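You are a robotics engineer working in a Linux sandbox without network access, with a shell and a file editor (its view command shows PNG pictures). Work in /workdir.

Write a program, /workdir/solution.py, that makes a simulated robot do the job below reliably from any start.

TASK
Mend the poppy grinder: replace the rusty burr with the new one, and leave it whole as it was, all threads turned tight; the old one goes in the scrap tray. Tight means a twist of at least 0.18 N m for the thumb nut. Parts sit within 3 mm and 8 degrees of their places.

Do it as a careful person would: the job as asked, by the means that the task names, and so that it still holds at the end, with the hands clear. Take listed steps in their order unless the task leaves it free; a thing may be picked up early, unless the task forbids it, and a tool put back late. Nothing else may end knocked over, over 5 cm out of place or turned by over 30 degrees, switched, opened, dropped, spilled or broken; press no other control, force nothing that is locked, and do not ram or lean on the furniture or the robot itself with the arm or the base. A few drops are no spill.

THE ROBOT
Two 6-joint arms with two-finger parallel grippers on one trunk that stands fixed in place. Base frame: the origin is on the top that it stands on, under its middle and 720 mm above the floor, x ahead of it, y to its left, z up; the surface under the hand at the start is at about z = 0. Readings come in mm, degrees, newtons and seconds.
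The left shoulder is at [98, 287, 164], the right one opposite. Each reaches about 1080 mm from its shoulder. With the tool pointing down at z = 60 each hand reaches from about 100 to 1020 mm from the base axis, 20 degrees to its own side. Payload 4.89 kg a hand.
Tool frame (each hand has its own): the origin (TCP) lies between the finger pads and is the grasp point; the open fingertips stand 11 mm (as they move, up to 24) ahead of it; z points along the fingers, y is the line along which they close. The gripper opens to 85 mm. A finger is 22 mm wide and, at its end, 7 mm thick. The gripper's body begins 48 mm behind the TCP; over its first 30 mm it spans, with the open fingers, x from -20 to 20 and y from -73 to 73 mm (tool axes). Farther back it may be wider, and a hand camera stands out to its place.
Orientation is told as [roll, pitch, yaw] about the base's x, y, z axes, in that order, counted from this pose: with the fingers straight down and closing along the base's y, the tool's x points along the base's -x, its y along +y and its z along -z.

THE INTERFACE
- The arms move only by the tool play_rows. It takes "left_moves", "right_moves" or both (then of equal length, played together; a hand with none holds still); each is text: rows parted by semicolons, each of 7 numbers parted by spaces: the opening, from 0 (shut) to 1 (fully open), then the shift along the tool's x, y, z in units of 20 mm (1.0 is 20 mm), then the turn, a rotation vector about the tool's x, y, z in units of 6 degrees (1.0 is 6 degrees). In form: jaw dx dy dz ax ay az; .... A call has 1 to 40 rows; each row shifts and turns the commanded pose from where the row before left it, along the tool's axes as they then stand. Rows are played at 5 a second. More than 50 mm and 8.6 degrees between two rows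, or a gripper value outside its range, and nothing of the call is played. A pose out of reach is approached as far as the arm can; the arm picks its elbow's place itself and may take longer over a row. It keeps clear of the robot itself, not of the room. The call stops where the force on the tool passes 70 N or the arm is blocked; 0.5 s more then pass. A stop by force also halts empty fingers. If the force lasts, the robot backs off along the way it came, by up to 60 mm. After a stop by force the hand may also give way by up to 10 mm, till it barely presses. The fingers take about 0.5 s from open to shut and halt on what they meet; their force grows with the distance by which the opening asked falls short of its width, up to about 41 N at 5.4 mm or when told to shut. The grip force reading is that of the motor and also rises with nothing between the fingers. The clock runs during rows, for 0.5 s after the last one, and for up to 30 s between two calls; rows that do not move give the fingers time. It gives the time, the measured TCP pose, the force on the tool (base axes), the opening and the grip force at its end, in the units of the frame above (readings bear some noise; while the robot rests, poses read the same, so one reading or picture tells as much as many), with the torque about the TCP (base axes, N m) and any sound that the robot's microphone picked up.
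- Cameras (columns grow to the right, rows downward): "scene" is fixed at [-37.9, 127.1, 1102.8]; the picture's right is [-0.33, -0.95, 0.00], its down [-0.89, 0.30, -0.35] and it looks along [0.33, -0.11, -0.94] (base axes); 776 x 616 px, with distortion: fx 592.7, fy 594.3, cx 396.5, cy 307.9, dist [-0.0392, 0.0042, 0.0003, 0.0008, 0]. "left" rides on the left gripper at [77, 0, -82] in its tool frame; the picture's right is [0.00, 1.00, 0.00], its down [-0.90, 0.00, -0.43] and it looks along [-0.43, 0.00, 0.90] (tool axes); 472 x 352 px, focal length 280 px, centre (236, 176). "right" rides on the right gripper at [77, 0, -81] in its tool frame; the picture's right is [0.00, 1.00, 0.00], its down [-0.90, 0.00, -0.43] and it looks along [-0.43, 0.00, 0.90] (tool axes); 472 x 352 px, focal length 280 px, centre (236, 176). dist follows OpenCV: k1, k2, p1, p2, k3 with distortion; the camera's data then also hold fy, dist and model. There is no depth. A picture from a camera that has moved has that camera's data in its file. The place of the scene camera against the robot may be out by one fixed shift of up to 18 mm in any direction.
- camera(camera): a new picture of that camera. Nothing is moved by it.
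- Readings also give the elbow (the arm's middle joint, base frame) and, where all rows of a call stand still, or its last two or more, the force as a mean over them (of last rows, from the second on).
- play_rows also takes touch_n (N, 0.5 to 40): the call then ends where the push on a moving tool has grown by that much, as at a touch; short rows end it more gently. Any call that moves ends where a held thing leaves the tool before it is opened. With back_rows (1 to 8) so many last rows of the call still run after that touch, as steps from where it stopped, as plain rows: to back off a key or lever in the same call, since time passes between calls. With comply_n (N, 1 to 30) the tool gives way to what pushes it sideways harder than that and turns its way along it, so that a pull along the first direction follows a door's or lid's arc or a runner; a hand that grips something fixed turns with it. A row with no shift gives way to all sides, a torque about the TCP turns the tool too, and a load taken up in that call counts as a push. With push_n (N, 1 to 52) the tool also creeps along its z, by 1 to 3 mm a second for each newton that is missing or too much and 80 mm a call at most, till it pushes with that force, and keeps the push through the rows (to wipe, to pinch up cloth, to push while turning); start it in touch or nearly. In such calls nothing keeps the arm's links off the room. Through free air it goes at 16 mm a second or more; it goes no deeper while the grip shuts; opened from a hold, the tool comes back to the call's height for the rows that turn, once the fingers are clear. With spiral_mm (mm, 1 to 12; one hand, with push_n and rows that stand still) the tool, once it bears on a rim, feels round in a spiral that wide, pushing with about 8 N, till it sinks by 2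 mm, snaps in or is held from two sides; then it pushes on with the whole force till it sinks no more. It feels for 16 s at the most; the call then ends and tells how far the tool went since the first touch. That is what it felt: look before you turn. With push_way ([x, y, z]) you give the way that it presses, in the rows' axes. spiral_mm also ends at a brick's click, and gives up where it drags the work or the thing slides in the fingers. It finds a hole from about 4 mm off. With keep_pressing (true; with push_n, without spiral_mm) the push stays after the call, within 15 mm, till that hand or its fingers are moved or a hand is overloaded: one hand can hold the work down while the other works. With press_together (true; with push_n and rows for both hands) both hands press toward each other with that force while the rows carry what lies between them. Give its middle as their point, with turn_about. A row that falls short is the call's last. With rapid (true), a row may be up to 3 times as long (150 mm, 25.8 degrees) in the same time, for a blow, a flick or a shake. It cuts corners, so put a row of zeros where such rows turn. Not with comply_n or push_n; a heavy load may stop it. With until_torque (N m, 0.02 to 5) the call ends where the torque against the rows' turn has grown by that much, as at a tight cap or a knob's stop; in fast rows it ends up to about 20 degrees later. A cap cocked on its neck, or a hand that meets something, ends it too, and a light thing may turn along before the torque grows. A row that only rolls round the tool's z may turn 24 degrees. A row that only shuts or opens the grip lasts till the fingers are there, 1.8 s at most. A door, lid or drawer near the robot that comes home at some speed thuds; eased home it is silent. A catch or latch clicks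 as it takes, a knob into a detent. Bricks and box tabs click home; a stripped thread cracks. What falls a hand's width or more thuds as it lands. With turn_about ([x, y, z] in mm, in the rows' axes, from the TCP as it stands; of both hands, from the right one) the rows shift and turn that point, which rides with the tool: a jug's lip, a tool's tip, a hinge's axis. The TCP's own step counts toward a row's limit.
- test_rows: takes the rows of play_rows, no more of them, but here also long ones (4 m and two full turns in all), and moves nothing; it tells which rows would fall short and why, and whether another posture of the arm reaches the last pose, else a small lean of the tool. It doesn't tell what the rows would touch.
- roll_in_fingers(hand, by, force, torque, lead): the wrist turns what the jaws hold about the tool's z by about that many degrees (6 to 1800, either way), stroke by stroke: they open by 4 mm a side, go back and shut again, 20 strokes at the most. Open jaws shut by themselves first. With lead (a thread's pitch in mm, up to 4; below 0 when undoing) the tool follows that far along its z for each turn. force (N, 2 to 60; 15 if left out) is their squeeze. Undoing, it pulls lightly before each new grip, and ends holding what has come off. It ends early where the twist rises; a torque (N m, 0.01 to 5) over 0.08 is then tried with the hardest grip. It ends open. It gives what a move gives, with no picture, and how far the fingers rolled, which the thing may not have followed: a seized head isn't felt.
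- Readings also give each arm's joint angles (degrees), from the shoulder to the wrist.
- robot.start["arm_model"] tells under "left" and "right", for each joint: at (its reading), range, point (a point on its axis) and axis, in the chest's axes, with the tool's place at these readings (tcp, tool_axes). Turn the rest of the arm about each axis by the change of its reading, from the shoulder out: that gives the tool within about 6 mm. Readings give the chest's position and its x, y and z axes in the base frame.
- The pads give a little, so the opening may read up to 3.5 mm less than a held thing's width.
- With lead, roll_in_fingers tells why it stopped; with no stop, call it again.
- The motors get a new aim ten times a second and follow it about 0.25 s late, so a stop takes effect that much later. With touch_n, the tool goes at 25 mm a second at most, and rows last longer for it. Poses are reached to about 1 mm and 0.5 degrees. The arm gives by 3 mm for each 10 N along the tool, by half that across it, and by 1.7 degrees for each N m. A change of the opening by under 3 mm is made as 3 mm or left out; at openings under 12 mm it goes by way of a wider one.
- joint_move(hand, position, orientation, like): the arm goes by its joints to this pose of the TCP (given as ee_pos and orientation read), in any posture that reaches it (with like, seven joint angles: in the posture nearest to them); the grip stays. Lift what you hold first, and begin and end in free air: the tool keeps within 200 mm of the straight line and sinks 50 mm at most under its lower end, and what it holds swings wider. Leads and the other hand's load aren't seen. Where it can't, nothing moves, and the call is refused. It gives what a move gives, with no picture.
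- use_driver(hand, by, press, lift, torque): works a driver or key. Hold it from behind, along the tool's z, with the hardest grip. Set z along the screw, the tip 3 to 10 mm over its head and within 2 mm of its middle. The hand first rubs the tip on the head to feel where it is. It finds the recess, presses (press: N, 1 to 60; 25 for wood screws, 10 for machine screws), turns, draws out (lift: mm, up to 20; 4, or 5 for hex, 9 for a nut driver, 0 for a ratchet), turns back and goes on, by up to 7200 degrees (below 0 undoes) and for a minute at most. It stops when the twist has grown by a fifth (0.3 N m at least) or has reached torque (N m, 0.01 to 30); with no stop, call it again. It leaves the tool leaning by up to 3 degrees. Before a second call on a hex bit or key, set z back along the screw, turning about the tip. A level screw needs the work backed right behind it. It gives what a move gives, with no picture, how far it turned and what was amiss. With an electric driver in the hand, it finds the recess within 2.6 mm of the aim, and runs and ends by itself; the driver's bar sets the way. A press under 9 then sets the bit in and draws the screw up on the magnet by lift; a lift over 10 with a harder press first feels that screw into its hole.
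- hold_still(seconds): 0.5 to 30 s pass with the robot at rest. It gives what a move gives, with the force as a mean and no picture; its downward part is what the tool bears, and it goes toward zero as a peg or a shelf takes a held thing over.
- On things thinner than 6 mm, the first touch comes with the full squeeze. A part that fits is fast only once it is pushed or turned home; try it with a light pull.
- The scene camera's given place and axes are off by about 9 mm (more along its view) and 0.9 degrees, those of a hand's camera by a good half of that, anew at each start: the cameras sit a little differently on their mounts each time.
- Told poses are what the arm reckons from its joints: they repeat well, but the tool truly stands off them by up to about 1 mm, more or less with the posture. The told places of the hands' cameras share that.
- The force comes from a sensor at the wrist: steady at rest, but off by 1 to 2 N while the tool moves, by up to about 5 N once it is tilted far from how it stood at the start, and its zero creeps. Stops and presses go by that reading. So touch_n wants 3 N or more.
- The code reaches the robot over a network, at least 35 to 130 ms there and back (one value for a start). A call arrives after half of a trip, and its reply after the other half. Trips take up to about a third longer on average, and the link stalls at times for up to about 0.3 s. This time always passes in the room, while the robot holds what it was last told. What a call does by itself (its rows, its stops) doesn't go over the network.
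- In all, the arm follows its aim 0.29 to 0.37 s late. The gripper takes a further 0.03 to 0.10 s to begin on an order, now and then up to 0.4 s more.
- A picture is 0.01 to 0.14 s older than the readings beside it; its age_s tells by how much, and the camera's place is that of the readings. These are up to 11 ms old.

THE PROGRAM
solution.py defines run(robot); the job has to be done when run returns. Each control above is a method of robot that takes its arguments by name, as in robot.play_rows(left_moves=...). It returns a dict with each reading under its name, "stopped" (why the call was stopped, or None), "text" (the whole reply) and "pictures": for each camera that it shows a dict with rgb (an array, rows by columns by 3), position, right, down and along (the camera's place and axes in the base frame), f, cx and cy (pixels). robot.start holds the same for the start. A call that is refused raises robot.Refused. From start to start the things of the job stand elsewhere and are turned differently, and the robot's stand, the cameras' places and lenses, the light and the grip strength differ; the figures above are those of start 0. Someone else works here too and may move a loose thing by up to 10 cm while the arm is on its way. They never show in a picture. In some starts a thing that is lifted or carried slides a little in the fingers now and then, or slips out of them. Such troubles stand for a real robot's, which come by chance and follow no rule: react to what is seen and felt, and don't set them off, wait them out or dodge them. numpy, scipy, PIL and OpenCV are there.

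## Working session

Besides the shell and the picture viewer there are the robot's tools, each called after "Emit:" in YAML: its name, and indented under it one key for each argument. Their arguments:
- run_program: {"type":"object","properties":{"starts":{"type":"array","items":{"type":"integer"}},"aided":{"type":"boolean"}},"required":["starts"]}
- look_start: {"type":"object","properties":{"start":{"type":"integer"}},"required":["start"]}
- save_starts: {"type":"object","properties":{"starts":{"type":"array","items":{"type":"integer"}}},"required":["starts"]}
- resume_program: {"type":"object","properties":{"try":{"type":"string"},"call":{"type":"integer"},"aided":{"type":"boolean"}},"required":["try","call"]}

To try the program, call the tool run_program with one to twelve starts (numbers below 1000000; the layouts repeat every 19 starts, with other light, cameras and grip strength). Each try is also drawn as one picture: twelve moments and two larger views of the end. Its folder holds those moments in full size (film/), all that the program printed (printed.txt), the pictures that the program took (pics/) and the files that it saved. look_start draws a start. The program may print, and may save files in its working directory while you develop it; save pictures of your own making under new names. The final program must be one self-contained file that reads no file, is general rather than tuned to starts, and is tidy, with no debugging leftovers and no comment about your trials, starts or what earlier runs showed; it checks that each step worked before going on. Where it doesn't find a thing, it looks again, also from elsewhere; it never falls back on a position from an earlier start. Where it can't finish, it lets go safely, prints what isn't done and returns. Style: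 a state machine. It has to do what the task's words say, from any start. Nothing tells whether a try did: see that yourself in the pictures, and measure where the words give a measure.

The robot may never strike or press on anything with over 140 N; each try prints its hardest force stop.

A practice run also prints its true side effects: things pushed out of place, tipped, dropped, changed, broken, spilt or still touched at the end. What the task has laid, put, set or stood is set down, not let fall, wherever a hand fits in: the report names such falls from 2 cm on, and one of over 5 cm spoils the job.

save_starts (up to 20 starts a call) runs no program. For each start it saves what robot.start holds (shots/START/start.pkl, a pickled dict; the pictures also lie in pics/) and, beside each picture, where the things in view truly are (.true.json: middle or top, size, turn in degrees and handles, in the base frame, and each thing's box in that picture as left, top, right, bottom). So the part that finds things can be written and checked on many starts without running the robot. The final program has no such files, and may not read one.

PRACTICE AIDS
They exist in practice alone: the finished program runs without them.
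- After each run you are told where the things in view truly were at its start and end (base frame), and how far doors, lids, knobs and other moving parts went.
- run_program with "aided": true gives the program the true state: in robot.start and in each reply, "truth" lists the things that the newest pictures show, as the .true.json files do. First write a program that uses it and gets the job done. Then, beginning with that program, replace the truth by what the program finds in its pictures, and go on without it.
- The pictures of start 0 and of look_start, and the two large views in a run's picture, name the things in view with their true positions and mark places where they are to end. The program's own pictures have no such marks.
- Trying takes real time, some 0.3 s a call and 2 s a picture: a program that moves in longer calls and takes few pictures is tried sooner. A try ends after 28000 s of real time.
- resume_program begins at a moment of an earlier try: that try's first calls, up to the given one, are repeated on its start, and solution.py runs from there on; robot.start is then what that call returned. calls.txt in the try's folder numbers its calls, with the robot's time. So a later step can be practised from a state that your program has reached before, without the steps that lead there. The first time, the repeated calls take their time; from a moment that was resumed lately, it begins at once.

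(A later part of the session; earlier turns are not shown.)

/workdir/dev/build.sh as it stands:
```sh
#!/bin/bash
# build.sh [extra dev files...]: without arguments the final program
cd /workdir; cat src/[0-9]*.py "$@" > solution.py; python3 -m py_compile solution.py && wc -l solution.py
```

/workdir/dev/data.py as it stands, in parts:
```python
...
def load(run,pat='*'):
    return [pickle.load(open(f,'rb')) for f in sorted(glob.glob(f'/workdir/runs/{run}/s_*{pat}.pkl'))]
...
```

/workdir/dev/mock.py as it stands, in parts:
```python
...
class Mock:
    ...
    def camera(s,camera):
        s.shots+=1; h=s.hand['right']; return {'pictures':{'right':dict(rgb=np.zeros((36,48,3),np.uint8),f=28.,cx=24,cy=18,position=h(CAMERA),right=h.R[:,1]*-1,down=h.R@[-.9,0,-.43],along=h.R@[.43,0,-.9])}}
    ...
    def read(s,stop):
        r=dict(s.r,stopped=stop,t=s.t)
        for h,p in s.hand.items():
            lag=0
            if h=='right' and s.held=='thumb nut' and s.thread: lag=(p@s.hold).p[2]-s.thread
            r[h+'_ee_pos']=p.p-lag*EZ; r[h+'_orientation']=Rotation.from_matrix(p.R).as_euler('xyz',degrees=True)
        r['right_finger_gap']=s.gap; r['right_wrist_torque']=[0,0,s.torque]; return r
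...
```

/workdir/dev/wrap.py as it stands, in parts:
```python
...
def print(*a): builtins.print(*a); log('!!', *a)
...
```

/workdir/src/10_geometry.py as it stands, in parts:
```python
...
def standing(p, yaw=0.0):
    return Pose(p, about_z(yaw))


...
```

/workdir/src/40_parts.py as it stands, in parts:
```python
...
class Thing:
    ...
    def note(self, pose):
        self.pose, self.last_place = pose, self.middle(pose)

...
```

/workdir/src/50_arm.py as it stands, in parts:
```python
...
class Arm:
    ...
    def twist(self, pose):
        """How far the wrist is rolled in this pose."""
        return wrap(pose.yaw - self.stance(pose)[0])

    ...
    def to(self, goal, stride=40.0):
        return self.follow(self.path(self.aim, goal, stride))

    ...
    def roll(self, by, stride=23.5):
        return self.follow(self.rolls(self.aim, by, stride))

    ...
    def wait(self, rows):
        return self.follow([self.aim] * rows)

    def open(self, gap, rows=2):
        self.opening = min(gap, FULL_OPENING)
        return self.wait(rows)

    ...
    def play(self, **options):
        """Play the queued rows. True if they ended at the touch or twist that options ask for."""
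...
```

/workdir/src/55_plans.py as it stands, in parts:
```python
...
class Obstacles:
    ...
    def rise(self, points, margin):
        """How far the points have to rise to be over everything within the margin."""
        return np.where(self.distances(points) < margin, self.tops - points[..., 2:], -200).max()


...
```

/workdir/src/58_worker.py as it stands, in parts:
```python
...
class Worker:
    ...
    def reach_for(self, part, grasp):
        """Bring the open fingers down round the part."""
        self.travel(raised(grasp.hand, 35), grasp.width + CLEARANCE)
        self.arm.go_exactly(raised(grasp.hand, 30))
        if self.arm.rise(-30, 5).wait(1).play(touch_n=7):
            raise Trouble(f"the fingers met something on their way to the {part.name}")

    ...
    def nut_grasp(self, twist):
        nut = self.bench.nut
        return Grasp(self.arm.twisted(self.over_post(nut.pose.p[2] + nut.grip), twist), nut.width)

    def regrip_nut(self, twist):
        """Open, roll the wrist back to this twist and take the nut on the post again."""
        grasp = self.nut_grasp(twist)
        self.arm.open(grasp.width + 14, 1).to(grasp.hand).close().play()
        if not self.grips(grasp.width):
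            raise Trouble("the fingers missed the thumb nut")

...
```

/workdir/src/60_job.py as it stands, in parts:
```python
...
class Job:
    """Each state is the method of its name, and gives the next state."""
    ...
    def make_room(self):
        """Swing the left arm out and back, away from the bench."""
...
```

```bash
cd /workdir && python3 - <<'E'
import pickle
d=pickle.load(open('runs/010_start17/v_047.pkl','rb'))
for t in d['truth']: print(t)
E
cat > dev/exp_torque.py <<'E'


def run(robot):
    job = Job(robot); job.make_room()
    w, arm, bench = job.worker, job.arm, job.bench
    def truth():
        r = robot.camera(camera='right')
        return {t['name']: t for t in r['truth']}
    arm.to(standing((200, 70, 390), 0)).wait(1).play()
    T = truth(); c = T['thumb nut']['centre']
    gname = [n for n in T if 'grinder' in n and 'crank' not in n][0]
    bench.grinder = standing((c[0], c[1], 0), T[gname]['yaw'])
    bench.nut.note(standing((c[0], c[1], 102)))
    def show(tag):
        T = truth()
        print(tag, 'twist %.1f' % arm.twist(arm.hand), 'nut', T['thumb nut']['yaw'], 'grinder', T.get(gname, {}).get('yaw'), 'crank', T.get('poppy grinder crank', {}).get('yaw'), 'collar', T.get('thrust collar', {}).get('yaw'),
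              'Tz', arm.read('wrist_torque')[2], 'gap', arm.gap, arm.reading.get('sound', ''))
    w.reach_for(bench.nut, w.nut_grasp(-150))
    w.regrip_nut(-150); show('start')
    for k in range(4):
        arm.roll(8, 4).play(); show('undo')
    arm.roll(150).play(); show('undone')
    for Tq in (0.08, 0.12, 0.16, 0.20, 0.24, 0.28, 0.28, 0.32, 0.36):
        arm.open(45, 1).play(); arm.aim = arm.hand
        w.regrip_nut(120)
        met = arm.roll(-200 if Tq < 0.1 else -120, 8 if Tq < 0.1 else 3).play(until_torque=Tq)
        show('until %.2f %s' % (Tq, met))
    arm.open(45, 1).play(); arm.aim = arm.hand
    w.regrip_nut(-100); arm.roll(200).play(); show('undone')
    for Tq in (0.2, 0.25, 0.3):
        arm.open(45, 1).play(); arm.aim = arm.hand
        arm.to(w.nut_grasp(100).hand).play()
        arm.reading = r = robot.roll_in_fingers(hand='right', by=360, torque=Tq, lead=1.25)
        print({k: v for k, v in r.items() if not k.startswith(('left_', 'right_', 'chest', 'pictures', 'truth', 'text'))})
        arm.aim = arm.hand
        show('roll %.2f' % Tq)
    arm.open(50).rise(40).play()
E
dev/build.sh dev/exp_torque.py
```

```text
{'name': 'new burr', 'centre': [265.0, 62.0, 63.0], 'size': [43.0, 41.0, 49.0], 'yaw': -93.0, 'tilt': 0, 'foot_top_z': [39.0, 88.0]}
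{'name': 'poppy grinder crank', 'centre': [262.0, 21.0, 96.0], 'size': [110.0, 31.0, 38.0], 'yaw': -94.0, 'tilt': 0, 'foot_top_z': [77.0, 115.0]}
{'name': 'thrust collar', 'centre': [265.0, 62.0, 95.0], 'size': [24.0, 24.0, 13.0], 'yaw': -138.0, 'tilt': 0, 'foot_top_z': [89.0, 102.0]}
{'name': 'thumb nut', 'centre': [264.0, 62.0, 110.0], 'size': [32.0, 32.0, 16.0], 'yaw': -47.0, 'tilt': 180, 'foot_top_z': [102.0, 118.0]}
{'name': 'rusty burr', 'centre': [401.0, 259.0, 41.0], 'size': [43.0, 41.0, 49.0], 'yaw': -90.0, 'tilt': 0, 'foot_top_z': [16.0, 65.0]}
{'name': 'scrap tray', 'top': [404.0, 265.0, 16.0], 'size': [90.0, 74.0], 'yaw': 114.0}
{'name': 'poppy grinder', 'centre': [259.0, 62.0, 62.0], 'size': [150.0, 130.0, 100.0], 'yaw': -96.0, 'tilt': 0, 'foot_top_z': [12.0, 112.0]}
{'name': 'poppy grinder board', 'centre': [339.0, 54.0, 6.0], 'size': [440.0, 310.0, 12.0], 'yaw': -96.0, 'tilt': 0, 'foot_top_z': [0.0, 12.0]}
{'name': 'scrap tray', 'centre': [404.0, 265.0, 23.0], 'size': [100.0, 85.0, 22.0], 'yaw': 114.0, 'tilt': 0, 'foot_top_z': [12.0, 34.0]}
1810 solution.py
```

Emit:
run_program:
  starts: [6,13,1,4,18]
  aided: true

```text
start 6: the program ran to its end; ended at 130 s after 71 calls; force stops 0; side effects: none; picture: runs/011_start6/film.png
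truly, at the start (base frame, mm): new burr middle [219.0, 282.0, 37.0], turned -51.0 degrees; poppy grinder crank middle [166.0, 60.0, 96.0], turned -85.0 degrees; thrust collar middle [163.0, 101.0, 95.0], turned -85.0 degrees; thumb nut middle [163.0, 101.0, 110.0], turned -85.0 degrees; rusty burr middle [163.0, 101.0, 64.0], turned -85.0 degrees; scrap tray top [320.0, 269.0, 16.0], turned -85.0 degrees; poppy grinder board middle [238.0, 107.0, 6.0], turned -85.0 degrees; poppy grinder middle [158.0, 101.0, 62.0], turned -85.0 degrees; scrap tray middle [320.0, 269.0, 23.0], turned -85.0 degrees
truly, at the end (base frame, mm): new burr middle [219.0, 282.0, 37.0], turned -51.0 degrees; poppy grinder crank middle [166.0, 59.0, 96.0], turned -86.0 degrees; thrust collar middle [163.0, 101.0, 95.0], turned -86.0 degrees; thumb nut middle [163.0, 101.0, 110.0], turned -133.0 degrees; rusty burr middle [163.0, 101.0, 63.0], turned -85.0 degrees; poppy grinder middle [158.0, 100.0, 62.0], turned -85.0 degrees; poppy grinder board middle [238.0, 107.0, 6.0], turned -85.0 degrees; scrap tray middle [320.0, 269.0, 23.0], turned -85.0 degrees
start twist -150.0 nut -85.0 grinder -85.0 crank -85.0 collar -85.0 Tz -0.04 gap 32.0 
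undo twist -142.0 nut -77.0 grinder -85.0 crank -85.0 collar -85.0 Tz -0.09 gap 32.0 
undo twist -134.2 nut -70.0 grinder -85.0 crank -85.0 collar -85.0 Tz -0.06 gap 32.0 
undo twist -126.1 nut -62.0 grinder -85.0 crank -85.0 collar -85.0 Tz -0.04 gap 32.0 
undo twist -118.0 nut -54.0 grinder -85.0 crank -85.0 collar -85.0 Tz -0.03 gap 32.0 
undone twist 32.2 nut 97.0 grinder -85.0 crank -85.0 collar -85.0 Tz -0.04 gap 32.0 
until 0.08 True twist -57.2 nut -80.0 grinder -85.0 crank -85.0 collar -85.0 Tz -0.1 gap 32.0 
until 0.12 True twist 113.5 nut -87.0 grinder -85.0 crank -85.0 collar -85.0 Tz -0.14 gap 31.7 
until 0.16 True twist 114.1 nut -92.0 grinder -85.0 crank -86.0 collar -85.0 Tz -0.15 gap 32.0 
until 0.20 True twist 96.5 nut -116.0 grinder -85.0 crank -86.0 collar -86.0 Tz -0.24 gap 31.7 
until 0.24 True twist 113.2 nut -117.0 grinder -85.0 crank -86.0 collar -86.0 Tz -0.23 gap 29.9 
until 0.28 True twist 112.0 nut -118.0 grinder -85.0 crank -86.0 collar -86.0 Tz -0.21 gap 29.6 
until 0.28 True twist 110.7 nut -119.0 grinder -85.0 crank -85.0 collar -85.0 Tz -0.12 gap 29.6 
until 0.32 True twist 105.9 nut -124.0 grinder -85.0 crank -85.0 collar -86.0 Tz -0.22 gap 29.6 
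until 0.36 True twist 97.8 nut -132.0 grinder -85.0 crank -86.0 collar -86.0 Tz -0.21 gap 29.6 
undone twist 99.7 nut 51.0 grinder -85.0 crank -85.0 collar -86.0 Tz -0.04 gap 29.6 
{'stopped': 'the twist at the wrist rose to the torque asked for', 't': 100.0, 'fingers rolled': 165.0, 'strokes': 3}
roll 0.20 twist -19.2 nut -114.0 grinder -85.0 crank -86.0 collar -86.0 Tz -0.02 gap 44.5 
{'stopped': 'the twist at the wrist rose to the torque asked for', 't': 114.8, 'fingers rolled': 1.0, 'strokes': 2}
roll 0.25 twist 94.5 nut -129.0 grinder -85.0 crank -86.0 collar -86.0 Tz -0.02 gap 47.3 
{'stopped': 'the twist at the wrist rose to the torque asked for', 't': 128.3, 'fingers rolled': 0.0, 'strokes': 2}
roll 0.30 twist 96.4 nut -133.0 grinder -85.0 crank -86.0 collar -86.0 Tz -0.03 gap 44.5

start 13: the program ran to its end; ended at 140 s after 72 calls; force stops 0; side effects: none; picture: runs/011_start13/film.png
truly, at the start (base frame, mm): new burr middle [226.0, 310.0, 37.0], turned -10.0 degrees; poppy grinder crank middle [212.0, 54.0, 96.0], turned -87.0 degrees; thrust collar middle [210.0, 96.0, 95.0], turned -87.0 degrees; thumb nut middle [210.0, 96.0, 110.0], turned -87.0 degrees; rusty burr middle [210.0, 96.0, 64.0], turned -87.0 degrees; scrap tray top [372.0, 259.0, 16.0], turned -87.0 degrees; poppy grinder board middle [285.0, 100.0, 6.0], turned -87.0 degrees; poppy grinder middle [205.0, 96.0, 62.0], turned -87.0 degrees; scrap tray middle [372.0, 259.0, 23.0], turned -87.0 degrees
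truly, at the end (base frame, mm): new burr middle [226.0, 310.0, 37.0], turned -10.0 degrees; poppy grinder crank middle [211.0, 54.0, 96.0], turned -88.0 degrees; thrust collar middle [209.0, 95.0, 95.0], turned -88.0 degrees; thumb nut middle [209.0, 95.0, 110.0], turned -138.0 degrees; rusty burr middle [209.0, 95.0, 63.0], turned -87.0 degrees; scrap tray top [372.0, 259.0, 16.0], turned -87.0 degrees; poppy grinder middle [204.0, 95.0, 62.0], turned -87.0 degrees; poppy grinder board middle [285.0, 99.0, 6.0], turned -87.0 degrees; scrap tray middle [372.0, 259.0, 23.0], turned -87.0 degrees
start twist -150.1 nut -87.0 grinder -87.0 crank -87.0 collar -87.0 Tz 0.01 gap 32.0 
undo twist -142.2 nut -79.0 grinder -87.0 crank -87.0 collar -87.0 Tz -0.07 gap 32.0 
undo twist -134.1 nut -71.0 grinder -87.0 crank -87.0 collar -87.0 Tz -0.05 gap 32.0 
undo twist -125.8 nut -63.0 grinder -87.0 crank -87.0 collar -87.0 Tz 0.0 gap 32.0 
undo twist -118.1 nut -55.0 grinder -87.0 crank -87.0 collar -87.0 Tz -0.02 gap 32.0 
undone twist 31.8 nut 95.0 grinder -87.0 crank -87.0 collar -87.0 Tz -0.01 gap 32.0 
until 0.08 True twist -58.4 nut -83.0 grinder -87.0 crank -87.0 collar -87.0 Tz -0.09 gap 31.6 
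until 0.12 True twist 117.1 nut -86.0 grinder -87.0 crank -87.0 collar -87.0 Tz -0.09 gap 31.6 
until 0.16 True twist 109.0 nut -95.0 grinder -87.0 crank -87.0 collar -87.0 Tz -0.14 gap 31.6 
until 0.20 True twist 112.6 nut -103.0 grinder -87.0 crank -87.0 collar -87.0 Tz -0.17 gap 31.6 
until 0.24 True twist 110.6 nut -111.0 grinder -87.0 crank -87.0 collar -87.0 Tz -0.19 gap 31.2 
until 0.28 True twist 107.5 nut -124.0 grinder -87.0 crank -88.0 collar -88.0 Tz -0.2 gap 29.6 
until 0.28 True twist 110.5 nut -125.0 grinder -87.0 crank -88.0 collar -88.0 Tz -0.25 gap 30.0 
until 0.32 True twist 107.2 nut -128.0 grinder -87.0 crank -88.0 collar -88.0 Tz -0.28 gap 30.0 
until 0.36 True twist 100.7 nut -134.0 grinder -87.0 crank -88.0 collar -89.0 Tz -0.29 gap 29.6 
undone twist 100.2 nut 66.0 grinder -87.0 crank -87.0 collar -88.0 Tz -0.02 gap 32.0 
{'stopped': 'the twist at the wrist rose to the torque asked for', 't': 107.4, 'fingers rolled': 173.0, 'strokes': 3}
roll 0.20 twist -23.7 nut -119.0 grinder -87.0 crank -88.0 collar -88.0 Tz 0.0 gap 47.6 
{'stopped': 'the twist at the wrist rose to the torque asked for', 't': 123.1, 'fingers rolled': 0.0, 'strokes': 2}
roll 0.25 twist 97.1 nut -123.0 grinder -87.0 crank -88.0 collar -88.0 Tz 0.01 gap 47.2 
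{'stopped': 'the twist at the wrist rose to the torque asked for', 't': 138.4, 'fingers rolled': 0.0, 'strokes': 2}
roll 0.30 twist 93.2 nut -138.0 grinder -87.0 crank -88.0 collar -88.0 Tz 0.01 gap 46.8

start 1: the program ran to its end; ended at 138 s after 71 calls; force stops 0; side effects: none; picture: runs/011_start1/film.png
truly, at the start (base frame, mm): new burr middle [259.0, -15.0, 37.0], turned -25.0 degrees; poppy grinder crank middle [303.0, 54.0, 96.0], turned -97.0 degrees; thumb nut middle [308.0, 96.0, 110.0], turned -97.0 degrees; rusty burr middle [308.0, 96.0, 64.0], turned -97.0 degrees; scrap tray top [495.0, 230.0, 16.0], turned -97.0 degrees; scrap tray middle [495.0, 230.0, 23.0], turned -97.0 degrees; poppy grinder board middle [382.0, 87.0, 6.0], turned -97.0 degrees; poppy grinder leaflet middle [500.0, -451.0, 133.0], turned -103.0 degrees; poppy grinder middle [303.0, 96.0, 62.0], turned -97.0 degrees
truly, at the end (base frame, mm): new burr middle [259.0, -15.0, 37.0], turned -25.0 degrees; poppy grinder crank middle [302.0, 54.0, 96.0], turned -98.0 degrees; thrust collar middle [308.0, 95.0, 95.0], turned -99.0 degrees; thumb nut middle [308.0, 95.0, 110.0], turned -144.0 degrees; rusty burr middle [308.0, 95.0, 63.0], turned -97.0 degrees; scrap tray top [495.0, 230.0, 16.0], turned -97.0 degrees; poppy grinder middle [303.0, 96.0, 62.0], turned -97.0 degrees; poppy grinder board middle [382.0, 87.0, 6.0], turned -97.0 degrees; scrap tray middle [495.0, 230.0, 23.0], turned -97.0 degrees
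start twist -149.9 nut -97.0 grinder -97.0 crank -97.0 collar -97.0 Tz 0.02 gap 32.0 
undo twist -142.2 nut -89.0 grinder -97.0 crank -97.0 collar -96.0 Tz -0.09 gap 32.0 
undo twist -134.2 nut -81.0 grinder -97.0 crank -97.0 collar -96.0 Tz -0.05 gap 32.0 
undo twist -126.2 nut -73.0 grinder -97.0 crank -96.0 collar -96.0 Tz -0.05 gap 32.0 
undo twist -118.2 nut -65.0 grinder -97.0 crank -96.0 collar -96.0 Tz -0.02 gap 32.0 
undone twist 32.3 nut 86.0 grinder -97.0 crank -96.0 collar -96.0 Tz -0.03 gap 32.0 
until 0.08 True twist -52.4 nut -87.0 grinder -97.0 crank -97.0 collar -97.0 Tz -0.09 gap 31.7 
until 0.12 True twist 116.4 nut -90.0 grinder -97.0 crank -97.0 collar -96.0 Tz -0.09 gap 31.4 
until 0.16 True twist 98.0 nut -111.0 grinder -97.0 crank -97.0 collar -97.0 Tz -0.17 gap 31.7 
until 0.20 True twist 118.4 nut -113.0 grinder -97.0 crank -97.0 collar -97.0 Tz -0.16 gap 31.4 
until 0.24 True twist 109.4 nut -123.0 grinder -97.0 crank -97.0 collar -98.0 Tz -0.2 gap 31.4 
until 0.28 True twist 114.4 nut -128.0 grinder -97.0 crank -97.0 collar -98.0 Tz -0.23 gap 29.7 
until 0.28 True twist 114.1 nut -130.0 grinder -97.0 crank -97.0 collar -98.0 Tz -0.25 gap 30.0 
until 0.32 True twist 106.7 nut -137.0 grinder -97.0 crank -97.0 collar -99.0 Tz -0.24 gap 30.0 
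until 0.36 True twist 110.0 nut -147.0 grinder -97.0 crank -98.0 collar -99.0 Tz -0.31 gap 31.7 
undone twist 100.0 nut 54.0 grinder -97.0 crank -97.0 collar -98.0 Tz -0.04 gap 31.7 
{'stopped': 'the twist at the wrist rose to the torque asked for', 't': 105.7, 'fingers rolled': 175.0, 'strokes': 3}
roll 0.20 twist -20.2 nut -127.0 grinder -97.0 crank -98.0 collar -99.0 Tz -0.01 gap 47.5 
{'stopped': 'the twist at the wrist rose to the torque asked for', 't': 121.4, 'fingers rolled': 0.0, 'strokes': 2}
roll 0.25 twist 93.4 nut -135.0 grinder -97.0 crank -98.0 collar -99.0 Tz -0.01 gap 47.5 
{'stopped': 'the twist at the wrist rose to the torque asked for', 't': 136.0, 'fingers rolled': 0.0, 'strokes': 2}
roll 0.30 twist 96.2 nut -144.0 grinder -97.0 crank -98.0 collar -99.0 Tz -0.02 gap 45.5

start 4: the program ran to its end; ended at 135 s after 71 calls; force stops 0; side effects: none; picture: runs/011_start4/film.png
truly, at the start (base frame, mm): new burr middle [276.0, 310.0, 31.0], turned -130.0 degrees; poppy grinder crank middle [240.0, 30.0, 96.0], turned -92.0 degrees; thrust collar middle [242.0, 72.0, 95.0], turned -92.0 degrees; thumb nut middle [242.0, 72.0, 110.0], turned -92.0 degrees; rusty burr middle [242.0, 72.0, 64.0], turned -92.0 degrees; scrap tray top [418.0, 220.0, 16.0], turned -92.0 degrees; poppy grinder board middle [317.0, 69.0, 6.0], turned -92.0 degrees; scrap tray middle [418.0, 220.0, 23.0], turned -92.0 degrees; poppy grinder middle [237.0, 72.0, 62.0], turned -92.0 degrees
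truly, at the end (base frame, mm): new burr middle [276.0, 310.0, 31.0], turned -130.0 degrees; poppy grinder crank middle [240.0, 30.0, 96.0], turned -93.0 degrees; thrust collar middle [242.0, 72.0, 95.0], turned -94.0 degrees; thumb nut middle [242.0, 72.0, 110.0], turned -146.0 degrees; rusty burr middle [242.0, 72.0, 63.0], turned -92.0 degrees; scrap tray top [418.0, 220.0, 16.0], turned -92.0 degrees; poppy grinder middle [237.0, 72.0, 62.0], turned -92.0 degrees; poppy grinder board middle [317.0, 69.0, 6.0], turned -92.0 degrees; scrap tray middle [418.0, 220.0, 23.0], turned -92.0 degrees
start twist -150.0 nut -92.0 grinder -92.0 crank -92.0 collar -92.0 Tz 0.07 gap 31.9 
undo twist -142.0 nut -85.0 grinder -92.0 crank -92.0 collar -92.0 Tz -0.07 gap 31.9 
undo twist -134.1 nut -78.0 grinder -92.0 crank -92.0 collar -92.0 Tz -0.04 gap 31.9 
undo twist -126.0 nut -69.0 grinder -92.0 crank -92.0 collar -92.0 Tz -0.03 gap 31.9 
undo twist -117.9 nut -61.0 grinder -92.0 crank -92.0 collar -92.0 Tz -0.02 gap 31.9 
undone twist 32.0 nut 89.0 grinder -92.0 crank -92.0 collar -91.0 Tz -0.02 gap 31.9 
until 0.08 True twist -57.9 nut -89.0 grinder -92.0 crank -92.0 collar -92.0 Tz -0.09 gap 31.6 
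until 0.12 True twist 118.9 nut -90.0 grinder -92.0 crank -92.0 collar -92.0 Tz -0.11 gap 31.6 
until 0.16 True twist 111.8 nut -97.0 grinder -92.0 crank -92.0 collar -92.0 Tz -0.13 gap 31.6 
until 0.20 True twist 106.9 nut -109.0 grinder -92.0 crank -92.0 collar -92.0 Tz -0.14 gap 31.9 
until 0.24 True twist 105.4 nut -126.0 grinder -92.0 crank -93.0 collar -93.0 Tz 0.05 gap 30.8 
until 0.28 True twist 111.6 nut -127.0 grinder -92.0 crank -93.0 collar -93.0 Tz -0.23 gap 29.7 
until 0.28 True twist 109.9 nut -129.0 grinder -92.0 crank -93.0 collar -93.0 Tz -0.24 gap 29.7 
until 0.32 True twist 105.5 nut -132.0 grinder -92.0 crank -93.0 collar -93.0 Tz -0.25 gap 29.7 
until 0.36 True twist 99.1 nut -139.0 grinder -92.0 crank -93.0 collar -94.0 Tz -0.28 gap 29.7 
undone twist 99.8 nut 42.0 grinder -92.0 crank -93.0 collar -93.0 Tz -0.02 gap 29.7 
{'stopped': 'the twist at the wrist rose to the torque asked for', 't': 104.7, 'fingers rolled': 163.0, 'strokes': 3}
roll 0.20 twist -15.6 nut -120.0 grinder -92.0 crank -93.0 collar -93.0 Tz 0.01 gap 44.5 
{'stopped': 'the twist at the wrist rose to the torque asked for', 't': 120.0, 'fingers rolled': 0.0, 'strokes': 2}
roll 0.25 twist 97.0 nut -128.0 grinder -92.0 crank -93.0 collar -93.0 Tz 0.0 gap 47.3 
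{'stopped': 'the twist at the wrist rose to the torque asked for', 't': 133.7, 'fingers rolled': 0.0, 'strokes': 2}
roll 0.30 twist 89.2 nut -146.0 grinder -92.0 crank -93.0 collar -94.0 Tz 0.0 gap 45.6

start 18: the program ran to its end; ended at 140 s after 72 calls; force stops 0; side effects: none; picture: runs/011_start18/film.png
truly, at the start (base frame, mm): new burr middle [241.0, 217.0, 37.0], turned -170.0 degrees; poppy grinder crank middle [200.0, -11.0, 96.0], turned -85.0 degrees; thrust collar middle [197.0, 30.0, 95.0], turned -85.0 degrees; thumb nut middle [197.0, 30.0, 110.0], turned -85.0 degrees; rusty burr middle [197.0, 30.0, 64.0], turned -85.0 degrees; scrap tray top [327.0, 160.0, 16.0], turned -86.0 degrees; poppy grinder board middle [272.0, 36.0, 6.0], turned -85.0 degrees; scrap tray middle [327.0, 160.0, 23.0], turned -86.0 degrees; poppy grinder middle [192.0, 30.0, 62.0], turned -85.0 degrees
truly, at the end (base frame, mm): new burr middle [241.0, 217.0, 37.0], turned -170.0 degrees; poppy grinder crank middle [200.0, -12.0, 96.0], turned -86.0 degrees; thrust collar middle [197.0, 30.0, 95.0], turned -87.0 degrees; thumb nut middle [197.0, 30.0, 110.0], turned -134.0 degrees; rusty burr middle [197.0, 30.0, 63.0], turned -85.0 degrees; scrap tray top [327.0, 160.0, 16.0], turned -86.0 degrees; poppy grinder middle [192.0, 29.0, 62.0], turned -85.0 degrees; poppy grinder board middle [272.0, 36.0, 6.0], turned -85.0 degrees; scrap tray middle [327.0, 160.0, 23.0], turned -86.0 degrees
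start twist -149.8 nut -85.0 grinder -85.0 crank -85.0 collar -85.0 Tz 0.01 gap 31.6 
undo twist -142.1 nut -78.0 grinder -85.0 crank -85.0 collar -85.0 Tz -0.08 gap 31.6 
undo twist -134.1 nut -70.0 grinder -85.0 crank -85.0 collar -85.0 Tz -0.04 gap 31.6 
undo twist -125.9 nut -61.0 grinder -85.0 crank -85.0 collar -85.0 Tz -0.03 gap 31.6 
undo twist -117.9 nut -53.0 grinder -85.0 crank -85.0 collar -85.0 Tz -0.03 gap 31.6 
undone twist 32.0 nut 97.0 grinder -85.0 crank -85.0 collar -85.0 Tz -0.03 gap 31.6 
until 0.08 True twist -48.4 nut -70.0 grinder -85.0 crank -86.0 collar -85.0 Tz -0.06 gap 31.2 
until 0.12 True twist 109.3 nut -81.0 grinder -85.0 crank -86.0 collar -86.0 Tz -0.11 gap 29.6 
until 0.16 True twist 101.8 nut -91.0 grinder -85.0 crank -86.0 collar -86.0 Tz -0.12 gap 30.0 
until 0.20 True twist 111.8 nut -99.0 grinder -85.0 crank -86.0 collar -86.0 Tz -0.17 gap 32.0 
until 0.24 True twist 108.9 nut -107.0 grinder -85.0 crank -86.0 collar -86.0 Tz -0.19 gap 32.0 
until 0.28 True twist 109.9 nut -118.0 grinder -85.0 crank -86.0 collar -87.0 Tz -0.09 gap 30.8 
until 0.28 True twist 116.4 nut -121.0 grinder -85.0 crank -86.0 collar -87.0 Tz -0.23 gap 29.6 
until 0.32 True twist 111.9 nut -125.0 grinder -85.0 crank -86.0 collar -87.0 Tz -0.24 gap 29.6 
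until 0.36 True twist 105.0 nut -132.0 grinder -85.0 crank -86.0 collar -87.0 Tz -0.28 gap 29.6 
undone twist 100.1 nut 69.0 grinder -85.0 crank -86.0 collar -86.0 Tz -0.03 gap 32.0 
{'stopped': 'the twist at the wrist rose to the torque asked for', 't': 109.1, 'fingers rolled': 152.0, 'strokes': 3}
roll 0.20 twist -21.6 nut -115.0 grinder -85.0 crank -86.0 collar -87.0 Tz 0.01 gap 47.6 
{'stopped': 'the twist at the wrist rose to the torque asked for', 't': 124.3, 'fingers rolled': 0.0, 'strokes': 2}
roll 0.25 twist 98.0 nut -118.0 grinder -85.0 crank -86.0 collar -87.0 Tz 0.01 gap 48.0 
{'stopped': 'the twist at the wrist rose to the torque asked for', 't': 138.8, 'fingers rolled': 0.0, 'strokes': 2}
roll 0.30 twist 93.0 nut -134.0 grinder -85.0 crank -86.0 collar -87.0 Tz 0.01 gap 47.2
```

```bash
cd /workdir && for s in 17 4; do echo "=== $s"; grep -E '^(==|!!)|^ +#|spot|refine|left the tool' runs/010_start$s/log.txt | cut -c1-150 | awk '/== unscrew/{f=1} f' | sed 's/^ *//' | head -130 | grep -v -E '^# (tray)' ; done | head -230
```

```text
=== 17
== unscrew thumb nut
# crank 259.0 19.0 93.0 yaw -96.0 tilt 6 [68.0, 118.0]
# collar 264.0 62.0 97.0 yaw -94.0 tilt 6 [89.0, 105.0]
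# nut 264.0 62.0 134.0 yaw -37.0 tilt 0 [126.0, 142.0]
spot_in_hand thumb nut 264.5 62.2 126.6 yaw -96.8 tilt 0.8 s 0.72 e 0.57 c 0.97 v 0.67 err 0.5 0.1 0.7 0.0s
== put_aside thumb nut
# nut 376.0 48.0 50.0 yaw 142.0 tilt 0 [42.0, 58.0]
spot_in_hand thumb nut 376.1 48.3 42.3 yaw 83.2 tilt 0.9 s 0.72 e 0.57 c 0.97 v 0.66 err 0.2 0.4 0.4 0.0s
# nut 376.0 48.0 20.0 yaw 142.0 tilt 0 [12.0, 28.0]
spot thumb nut 375.8 48.8 12.0 yaw -0.0 tilt 0.0 s 0.81 e 0.68 c 1.00 v 1.00 err -0.2 0.8 0.1 0.1s
== take_off collar
# collar 264.0 61.0 134.0 yaw -94.0 tilt 6 [126.0, 142.0]
spot_in_hand collar 264.5 62.1 127.0 yaw -96.4 tilt 0.3 s 0.80 e 0.66 c 1.00 v 0.74 err 0.5 1.2 -0.7 0.0s
== put_aside collar
# collar 447.0 36.0 47.0 yaw -118.0 tilt 6 [39.0, 55.0]
spot_in_hand collar 447.7 36.8 40.5 yaw -120.1 tilt 0.6 s 0.81 e 0.68 c 1.00 v 0.75 err 0.6 0.8 -0.2 0.0s
# collar 448.0 36.0 19.0 yaw -117.0 tilt 0 [12.0, 25.0]
spot collar 447.9 37.0 12.0 yaw 0.0 tilt 0.0 s 0.69 e 0.74 c 0.61 v 1.00 err -0.1 1.0 -0.7 0.1s
== take_off crank
spot_on_post crank 264.6 61.7 80.7 yaw -96.7 tilt 5.2 s 0.83 e 0.72 c 1.00 v 1.00 err -0.3 0.7 2.9 dyaw -0.7 0.1s
# crank 260.0 19.0 138.0 yaw -96.0 tilt 6 [113.0, 163.0]
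spot_in_hand crank 264.6 61.7 124.7 yaw -96.8 tilt 5.0 s 0.58 e 0.65 c 0.48 v 0.89 err -0.4 0.7 2.1 dyaw -0.8 0.1s
== put_aside crank
66 149.2 r13 442.5 -22.3 75.6 | -0.4 -0.2 -0.3 | F -0.1 0.0 0.2 | Tz 0.0 | g 0.0  the held thing left the tool; the comman  
!! PUT_ASIDE: stopped in row 13 (right hand): the held thing left the tool; the commanded pose is now the measured one
== recover crank
== take_off rusty burr
# crank 411.0 -24.0 31.0 yaw -178.0 tilt 0 [12.0, 50.0]
# collar 406.0 118.0 19.0 yaw -111.0 tilt 0 [12.0, 25.0]
# old 264.0 61.0 150.0 yaw -97.0 tilt 0 [126.0, 175.0]
spot_in_hand rusty burr 263.8 61.9 125.0 yaw -96.6 tilt 0.3 s 0.74 e 0.59 c 1.00 v 0.66 err -0.3 1.0 -0.5 dyaw 0.4 0.1s
== scrap rusty burr
# old 404.0 263.0 98.0 yaw -97.0 tilt 0 [73.0, 123.0]
spot scrap tray 403.3 266.8 12.0 yaw 113.1 tilt 0.0 s 0.62 e 0.82 c 0.31 v 0.75 err -0.7 1.8 0.0 dyaw -0.9 0.1s
# old 401.0 259.0 69.0 yaw -90.0 tilt 0 [44.0, 93.0]
spot_in_hand rusty burr 400.4 259.6 43.7 yaw -89.9 tilt 0.5 s 0.75 e 0.61 c 1.00 v 0.66 err -0.7 0.7 -0.8 dyaw 0.1 0.1s
# old 401.0 259.0 41.0 yaw -90.0 tilt 0 [16.0, 65.0]
spot scrap tray 403.9 265.4 12.0 yaw 113.3 tilt 0.0 s 0.72 e 0.84 c 0.55 v 1.00 err -0.1 0.4 -0.0 dyaw -0.7 0.1s
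spot rusty burr 401.0 259.2 16.0 yaw 28.6 tilt 0.0 s 0.78 e 0.64 c 1.00 v 1.00 err -0.0 0.2 -0.5 dyaw -1.4 0.1s
== fetch new burr
spot new burr 208.2 -64.8 12.0 yaw 11.5 tilt 0.0 s 0.75 e 0.58 c 1.00 v 1.00 err 0.2 0.2 -0.5 dyaw -3.5 0.1s
refine new burr 208.3 -64.7 12.0 yaw 14.9 tilt 0.0 s 0.73 e 0.55 c 1.00 v 1.00 err 0.3 0.2 -0.4 dyaw -0.1 0.1s
# new 208.0 -65.0 52.0 yaw -105.0 tilt 0 [27.0, 76.0]
spot_in_hand new burr 207.9 -65.1 27.5 yaw 15.0 tilt 0.5 s 0.68 e 0.61 c 0.83 v 0.65 err -0.0 0.1 0.0 dyaw 0.0 0.1s
== mount new burr
# new 265.0 61.0 150.0 yaw -93.0 tilt 0 [125.0, 175.0]
spot_in_hand new burr 264.5 62.0 125.2 yaw 26.7 tilt 0.1 s 0.70 e 0.63 c 0.83 v 0.66 err -0.5 0.9 -0.2 dyaw -0.3 0.1s
# new 265.0 61.0 64.0 yaw -93.0 tilt 0 [39.0, 88.0]
spot_on_post new burr 264.6 61.9 41.6 yaw -91.4 tilt 0.7 s 0.73 e 0.58 c 0.95 v 1.00 err -0.4 0.6 2.1 dyaw 1.6 0.1s
== fetch crank
spot crank 453.5 -22.7 12.0 yaw -179.6 tilt 0.0 s 0.60 e 0.68 c 0.48 v 1.00 err 1.7 1.0 0.0 dyaw -1.6 0.3s
refine crank 453.5 -22.9 12.0 yaw -178.7 tilt 0.0 s 0.66 e 0.69 c 0.61 v 1.00 err 1.8 0.2 -0.0 dyaw -0.7 0.0s
# crank 411.0 -25.0 46.0 yaw -179.0 tilt 0 [27.0, 65.0]
spot_in_hand crank 453.5 -23.6 26.8 yaw -178.9 tilt 0.3 s 0.59 e 0.70 c 0.43 v 0.88 err 1.7 0.7 -0.2 dyaw 0.1 0.1s
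== mount crank
# crank 261.0 19.0 146.0 yaw -93.0 tilt 0 [126.0, 165.0]
spot_in_hand crank 263.7 61.7 126.5 yaw -93.7 tilt 0.3 s 0.84 e 0.74 c 1.00 v 0.89 err 0.0 2.0 -0.6 dyaw -0.7 0.1s
# crank 262.0 19.0 93.0 yaw -93.0 tilt 5 [69.0, 117.0]
spot_on_post crank 264.6 62.1 80.3 yaw -93.5 tilt 4.1 s 0.83 e 0.72 c 0.99 v 1.00 err 0.1 1.2 3.4 dyaw -0.5 0.1s
== fetch collar
spot collar None
spot collar 407.1 118.5 12.0 yaw -0.0 tilt 0.0 s 0.75 e 0.81 c 0.66 v 1.00 err 1.1 0.5 -0.7 0.1s
spot collar 405.6 118.3 12.0 yaw 0.0 tilt 0.0 s 0.86 e 0.76 c 1.00 v 1.00 err -0.4 0.3 -0.7 0.1s
refine collar 405.6 118.3 12.0 yaw 0.0 tilt 0.0 s 0.84 e 0.73 c 0.99 v 1.00 err -0.4 0.3 -0.7 0.0s
# collar 405.0 118.0 34.0 yaw -112.0 tilt 0 [27.0, 40.0]
spot_in_hand collar 405.3 118.1 26.4 yaw 0.0 tilt 0.1 s 0.75 e 0.59 c 1.00 v 0.71 err 0.3 0.1 -1.3 0.0s
== mount collar
# collar 266.0 62.0 133.0 yaw -118.0 tilt 0 [127.0, 140.0]
spot_in_hand collar 265.3 62.0 126.3 yaw -6.2 tilt 0.2 s 0.79 e 0.65 c 1.00 v 0.69 err -0.7 0.0 -0.4 0.0s
# collar 264.0 61.0 97.0 yaw -117.0 tilt 6 [89.0, 105.0]
spot_on_post collar 264.7 62.2 89.2 yaw -96.3 tilt 0.3 s 0.60 e 0.62 c 0.57 v 1.00 err 0.7 1.2 -1.5 0.0s
== fetch thumb nut
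spot thumb nut 375.7 48.9 12.0 yaw 0.0 tilt 0.0 s 0.74 e 0.68 c 0.84 v 1.00 err -0.3 0.9 0.1 0.0s
refine thumb nut 375.8 48.8 12.0 yaw -0.0 tilt 0.0 s 0.77 e 0.66 c 0.92 v 1.00 err -0.2 0.8 0.1 0.0s
# nut 376.0 49.0 35.0 yaw 142.0 tilt 1 [27.0, 43.0]
spot_in_hand thumb nut 375.8 49.2 26.6 yaw -0.2 tilt 0.7 s 0.77 e 0.63 c 0.99 v 0.74 err -0.1 0.2 -0.3 0.0s
== mount thumb nut
153 278.8 r18 322.5 54.9 150.4 | -0.3 0.1 -163.7 | F 0.3 -0.5 0.2 | Tz -0.01 | g 0.0  the held thing left the tool; the comman  
!! MOUNT: stopped in row 15 (right hand): the held thing left the tool; the commanded pose is now the measured one
== recover thumb nut
== fetch thumb nut
# nut 414.0 -12.0 20.0 yaw 135.0 tilt 180 [12.0, 28.0]
spot thumb nut 331.1 32.5 27.1 yaw 179.1 tilt 86.9 s 0.40 e 0.24 c 0.76 v 1.00 err -91.0 44.6 7.6 0.1s
spot thumb nut 411.8 -12.4 12.0 yaw 0.0 tilt 0.0 s 0.72 e 0.62 c 0.86 v 1.00 err -2.2 -0.4 0.1 0.2s
spot thumb nut 413.6 -12.7 12.0 yaw 0.0 tilt 0.0 s 0.72 e 0.59 c 0.92 v 1.00 err -0.4 -0.7 0.1 0.1s
refine thumb nut 413.7 -12.0 12.0 yaw 0.0 tilt 0.0 s 0.63 e 0.44 c 0.92 v 1.00 err -0.3 -0.0 0.1 0.0s
# nut 414.0 -12.0 35.0 yaw 135.0 tilt 180 [27.0, 43.0]
spot_in_hand thumb nut 413.6 -11.9 23.1 yaw -0.1 tilt 0.4 s 0.66 e 0.47 c 0.95 v 0.75 err -0.4 0.1 -3.8 0.0s
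== mount thumb nut
# nut 263.0 62.0 138.0 yaw -16.0 tilt 180 [130.0, 146.0]
spot_in_hand thumb nut 263.8 62.1 125.8 yaw -150.8 tilt 1.0 s 0.67 e 0.47 c 0.98 v 0.75 err 0.8 -0.0 -4.1 0.0s
== start_thread thumb nut
== screw_down thumb nut
== tighten thumb nut
!! The thumb nut is tightened to 0.34 N m.
== inspect thumb nut
# crank 262.0 21.0 96.0 yaw -94.0 tilt 0 [77.0, 115.0]
# collar 265.0 62.0 95.0 yaw -138.0 tilt 0 [89.0, 102.0]
# nut 264.0 62.0 110.0 yaw -47.0 tilt 180 [102.0, 118.0]
spot_on_post crank 264.3 61.8 77.1 yaw -94.4 tilt 1.1 s 0.60 e 0.50 c 0.74 v 1.00 err -0.8 0.6 0.8 dyaw -0.4 0.1s
spot_on_post thumb nut 264.3 62.1 97.9 yaw -96.3 tilt 0.2 s 0.75 e 0.58 c 1.00 v 1.00 err 0.3 0.2 -4.0 0.0s
!! INSPECT: the arm fell short of its aim
== recover thumb nut
!! RECOVER: the arm fell short of its aim
== recover thumb nut
!! RECOVER: the arm fell short of its aim
== recover thumb nut
!! RECOVER: the arm fell short of its aim
== recover thumb nut
!! RECOVER: the arm fell short of its aim
== recover thumb nut
!! RECOVER: the arm fell short of its aim
== recover thumb nut
!! RECOVER: the arm fell short of its aim
== recover thumb nut
!! RECOVER: the arm fell short of its aim
== recover thumb nut
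!! RECOVER: the arm fell short of its aim
== recover thumb nut
!! RECOVER: the arm fell short of its aim
== recover thumb nut
!! RECOVER: the arm fell short of its aim
== recover thumb nut
!! RECOVER: the arm fell short of its aim
== recover thumb nut
!! RECOVER: the arm fell short of its aim
== recover thumb nut
!! RECOVER: the arm fell short of its aim
== give_up thumb nut
!! Not done: the last check.
=== 4
== unscrew thumb nut
# crank 240.0 29.0 93.0 yaw -92.0 tilt 6 [68.0, 118.0]
# collar 242.0 72.0 97.0 yaw -90.0 tilt 6 [89.0, 105.0]
# nut 242.0 72.0 134.0 yaw -34.0 tilt 0 [126.0, 142.0]
spot_in_hand thumb nut 242.2 71.8 126.4 yaw -93.4 tilt 0.5 s 0.70 e 0.51 c 0.99 v 0.68 err 0.1 -0.3 0.5 0.0s
== put_aside thumb nut
# nut 402.0 62.0 46.0 yaw 172.0 tilt 1 [38.0, 55.0]
spot_in_hand thumb nut 401.9 61.5 38.8 yaw 113.6 tilt 0.2 s 0.76 e 0.62 c 0.97 v 0.68 err -0.0 -0.5 0.9 0.1s
# nut 402.0 62.0 20.0 yaw 172.0 tilt 0 [12.0, 28.0]
spot thumb nut 402.1 62.0 12.0 yaw -0.0 tilt 0.0 s 0.77 e 0.74 c 0.81 v 1.00 err 0.1 -0.0 0.1 0.1s
== take_off collar
# collar 241.0 72.0 134.0 yaw -90.0 tilt 5 [126.0, 141.0]
spot_in_hand collar 241.6 71.9 126.8 yaw -92.8 tilt 0.2 s 0.79 e 0.66 c 0.99 v 0.76 err 0.6 -0.1 -0.9 0.0s
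== put_aside collar
# collar 341.0 64.0 48.0 yaw -146.0 tilt 5 [40.0, 55.0]
spot_in_hand collar 341.7 63.7 40.5 yaw -149.7 tilt 0.1 s 0.80 e 0.67 c 1.00 v 0.76 err 0.7 -0.3 -1.2 0.0s
# collar 342.0 64.0 19.0 yaw -145.0 tilt 0 [12.0, 25.0]
spot collar 341.5 63.7 12.0 yaw 0.0 tilt 0.0 s 0.87 e 0.78 c 1.00 v 1.00 err -0.5 -0.3 -0.7 0.1s
== take_off crank
spot_on_post crank 242.1 72.0 79.6 yaw -92.8 tilt 5.5 s 0.88 e 0.81 c 1.00 v 1.00 err 0.0 0.7 1.7 dyaw -0.8 0.1s
# crank 240.0 29.0 140.0 yaw -92.0 tilt 6 [115.0, 164.0]
spot_in_hand crank 241.5 72.0 125.3 yaw -92.5 tilt 5.2 s 0.85 e 0.80 c 0.92 v 0.88 err -0.3 0.8 0.5 dyaw -0.5 0.1s
== put_aside crank
# crank 376.0 -21.0 64.0 yaw -179.0 tilt 6 [39.0, 89.0]
spot_in_hand crank 419.8 -20.2 49.6 yaw -179.6 tilt 5.0 s 0.75 e 0.79 c 0.69 v 0.89 err 1.6 0.4 1.0 dyaw -0.6 0.1s
# crank 378.0 -21.0 31.0 yaw -179.0 tilt 0 [12.0, 50.0]
spot crank 420.2 -20.4 12.0 yaw -178.6 tilt 0.0 s 0.79 e 0.70 c 0.92 v 1.00 err 1.5 -0.4 0.0 dyaw 0.4 0.2s
== take_off rusty burr
77 164.6 r10 242.5 72.2 169.3 | -0.2 -0.2 117.2 | F -0.2 -0.4 0.2 | Tz 0.0 | g 0.0  the held thing left the tool; the comman  
!! TAKE_OFF: stopped in row 8 (right hand): the held thing left the tool; the commanded pose is now the measured one
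== recover rusty burr
spot_on_post rusty burr 242.3 71.8 39.3 yaw -103.8 tilt 0.3 s 0.74 e 0.57 c 1.00 v 1.00 err 0.3 -0.3 -0.1 dyaw -9.8 0.1s
== take_off rusty burr
# old 242.0 71.0 149.0 yaw -104.0 tilt 0 [125.0, 174.0]
spot_in_hand rusty burr 242.1 71.4 125.0 yaw -103.8 tilt 0.1 s 0.74 e 0.59 c 1.00 v 0.65 err 0.1 0.3 0.6 dyaw 0.2 0.1s
== scrap rusty burr
# old 419.0 217.0 98.0 yaw -104.0 tilt 0 [73.0, 122.0]
spot scrap tray 417.7 220.2 12.0 yaw 87.3 tilt 0.0 s 0.72 e 0.87 c 0.49 v 0.81 err -0.3 0.2 0.0 dyaw -0.7 0.1s
# old 417.0 220.0 67.0 yaw -110.0 tilt 0 [43.0, 92.0]
spot_in_hand rusty burr 417.4 220.0 42.5 yaw -110.1 tilt 0.4 s 0.76 e 0.62 c 1.00 v 0.66 err 0.4 0.1 0.1 dyaw -0.1 0.1s
# old 417.0 220.0 41.0 yaw -110.0 tilt 0 [16.0, 65.0]
spot scrap tray 417.9 220.3 12.0 yaw 87.2 tilt 0.0 s 0.77 e 0.81 c 0.73 v 1.00 err -0.1 0.3 0.0 dyaw -0.8 0.1s
spot rusty burr 417.4 219.5 16.0 yaw 6.2 tilt 0.0 s 0.78 e 0.64 c 1.00 v 1.00 err 0.4 -0.5 -0.4 dyaw -3.8 0.1s
== fetch new burr
spot new burr 274.7 299.3 8.6 yaw 85.3 tilt 24.8 s 0.67 e 0.51 c 1.00 v 1.00 err -0.6 -0.4 -0.1 dyaw -24.7 0.1s
refine new burr 274.7 300.2 8.9 yaw 111.8 tilt 22.7 s 0.70 e 0.65 c 0.85 v 1.00 err -0.6 -0.3 0.5 dyaw 1.8 0.1s
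# new 276.0 310.0 46.0 yaw -129.0 tilt 22 [12.0, 79.0]
spot_in_hand new burr 274.6 300.6 23.1 yaw 111.8 tilt 22.5 s 0.80 e 0.66 c 1.00 v 0.85 err -0.6 -0.0 -0.2 dyaw 0.8 0.1s
== put_aside new burr
# new 367.0 114.0 64.0 yaw -142.0 tilt 4 [38.0, 90.0]
spot_in_hand new burr 366.7 112.2 40.5 yaw 86.1 tilt 0.7 s 0.68 e 0.48 c 0.99 v 0.83 err -0.5 -2.0 1.1 dyaw -11.9 0.1s
# new 367.0 114.0 37.0 yaw -142.0 tilt 0 [12.0, 61.0]
spot new burr 367.5 114.4 12.0 yaw -20.6 tilt 0.0 s 0.79 e 0.64 c 1.00 v 1.00 err 0.5 0.4 -0.5 dyaw 1.4 0.1s
== fetch new burr
spot new burr 367.4 114.2 12.0 yaw 38.2 tilt 0.0 s 0.78 e 0.64 c 1.00 v 1.00 err 0.4 0.2 -0.5 dyaw 0.2 0.1s
refine new burr 367.4 114.1 12.0 yaw 38.2 tilt 0.0 s 0.76 e 0.62 c 0.97 v 1.00 err 0.4 0.1 -0.4 dyaw 0.2 0.1s
# new 367.0 114.0 51.0 yaw -142.0 tilt 0 [27.0, 76.0]
spot_in_hand new burr 366.9 114.1 27.6 yaw 37.8 tilt 0.0 s 0.61 e 0.59 c 0.67 v 0.65 err -0.1 0.1 1.2 dyaw -0.2 0.1s
== mount new burr
# new 242.0 71.0 150.0 yaw -30.0 tilt 0 [125.0, 174.0]
spot_in_hand new burr 241.8 71.3 125.9 yaw 150.2 tilt 0.6 s 0.77 e 0.67 c 0.95 v 0.66 err 0.1 0.1 0.5 dyaw 0.2 0.1s
# new 242.0 71.0 64.0 yaw -30.0 tilt 0 [39.0, 88.0]
spot_on_post new burr 242.2 71.7 40.4 yaw -91.7 tilt 0.7 s 0.79 e 0.66 c 0.98 v 1.00 err 0.3 0.4 1.0 dyaw -1.7 0.1s
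== fetch crank
spot crank 419.9 -20.1 12.0 yaw 179.7 tilt 0.0 s 0.70 e 0.73 c 0.65 v 1.00 err 1.1 1.1 0.0 dyaw -1.3 0.3s
refine crank 420.0 -20.2 12.0 yaw -179.3 tilt 0.0 s 0.68 e 0.70 c 0.67 v 1.00 err 1.2 0.2 0.0 dyaw -0.3 0.0s
# crank 378.0 -21.0 46.0 yaw -179.0 tilt 0 [27.0, 65.0]
spot_in_hand crank 420.8 -20.2 26.8 yaw -179.6 tilt 0.2 s 0.68 e 0.78 c 0.53 v 0.88 err 2.0 0.6 -0.4 dyaw -0.6 0.1s
== mount crank
144 257.2 r16 420.7 -20.1 105.8 | 0.0 -0.5 0.7 | F -0.2 -0.9 -0.4 | Tz 0.0 | g 0.0  the held thing left the tool; the comman  
!! MOUNT: stopped in row 4 (right hand): the held thing left the tool; the commanded pose is now the measured one
== recover crank
== fetch crank
# crank 384.0 -21.0 31.0 yaw -178.0 tilt 0 [12.0, 50.0]
spot crank 425.8 -20.5 12.0 yaw -178.2 tilt 0.0 s 0.82 e 0.71 c 0.97 v 1.00 err 1.0 -0.8 0.0 dyaw -0.2 0.1s
refine crank 425.7 -20.5 12.0 yaw -178.5 tilt 0.0 s 0.72 e 0.70 c 0.76 v 1.00 err 0.9 -0.5 0.0 dyaw -0.5 0.0s
# crank 383.0 -21.0 45.0 yaw -179.0 tilt 0 [26.0, 64.0]
spot_in_hand crank 425.3 -20.7 26.8 yaw -179.3 tilt 0.3 s 0.67 e 0.78 c 0.50 v 0.88 err 1.6 -0.2 1.0 dyaw -0.3 0.1s
== mount crank
# crank 242.0 30.0 144.0 yaw -89.0 tilt 0 [125.0, 164.0]
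spot_in_hand crank 242.0 71.6 125.6 yaw -90.0 tilt 0.2 s 0.87 e 0.78 c 1.00 v 0.88 err 0.1 0.9 0.7 dyaw -1.0 0.0s
# crank 243.0 28.0 93.0 yaw -89.0 tilt 5 [69.0, 117.0]
spot_on_post crank 242.4 71.8 78.8 yaw -89.9 tilt 6.0 s 0.86 e 0.77 c 1.00 v 1.00 err -0.5 1.3 0.5 dyaw -0.9 0.1s
== fetch collar
spot collar 342.0 63.7 12.0 yaw -0.0 tilt 0.0 s 0.73 e 0.72 c 0.74 v 1.00 err -0.0 -0.3 -0.7 0.0s
refine collar 341.6 63.6 12.0 yaw -0.0 tilt 0.0 s 0.79 e 0.74 c 0.86 v 1.00 err -0.4 -0.4 -0.7 0.0s
# collar 342.0 64.0 33.0 yaw -143.0 tilt 0 [27.0, 40.0]
spot_in_hand collar 341.9 63.5 26.2 yaw 0.1 tilt 0.3 s 0.83 e 0.72 c 1.00 v 0.68 err -0.1 -0.4 -0.5 0.0s
== mount collar
176 306.1 r14 341.9 63.5 150.9 | 0.0 -0.2 -29.5 | F -0.4 -0.6 -0.8 | Tz 0.0 | g 0.0  the held thing left the tool; the comman  
!! MOUNT: stopped in row 6 (right hand): the held thing left the tool; the commanded pose is now the measured one
== recover collar
== fetch collar
# collar 343.0 63.0 19.0 yaw -151.0 tilt 0 [12.0, 25.0]
spot collar 342.9 62.7 12.0 yaw -0.0 tilt 0.0 s 0.87 e 0.78 c 1.00 v 1.00 err -0.1 -0.3 -0.7 0.0s
refine collar 342.8 62.7 12.0 yaw 0.0 tilt 0.0 s 0.79 e 0.75 c 0.85 v 1.00 err -0.2 -0.3 -0.7 0.0s
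# collar 343.0 63.0 34.0 yaw -142.0 tilt 0 [27.0, 40.0]
spot_in_hand collar 342.8 62.7 26.9 yaw -0.0 tilt 0.3 s 0.83 e 0.72 c 1.00 v 0.68 err -0.2 -0.3 -0.8 0.0s
```

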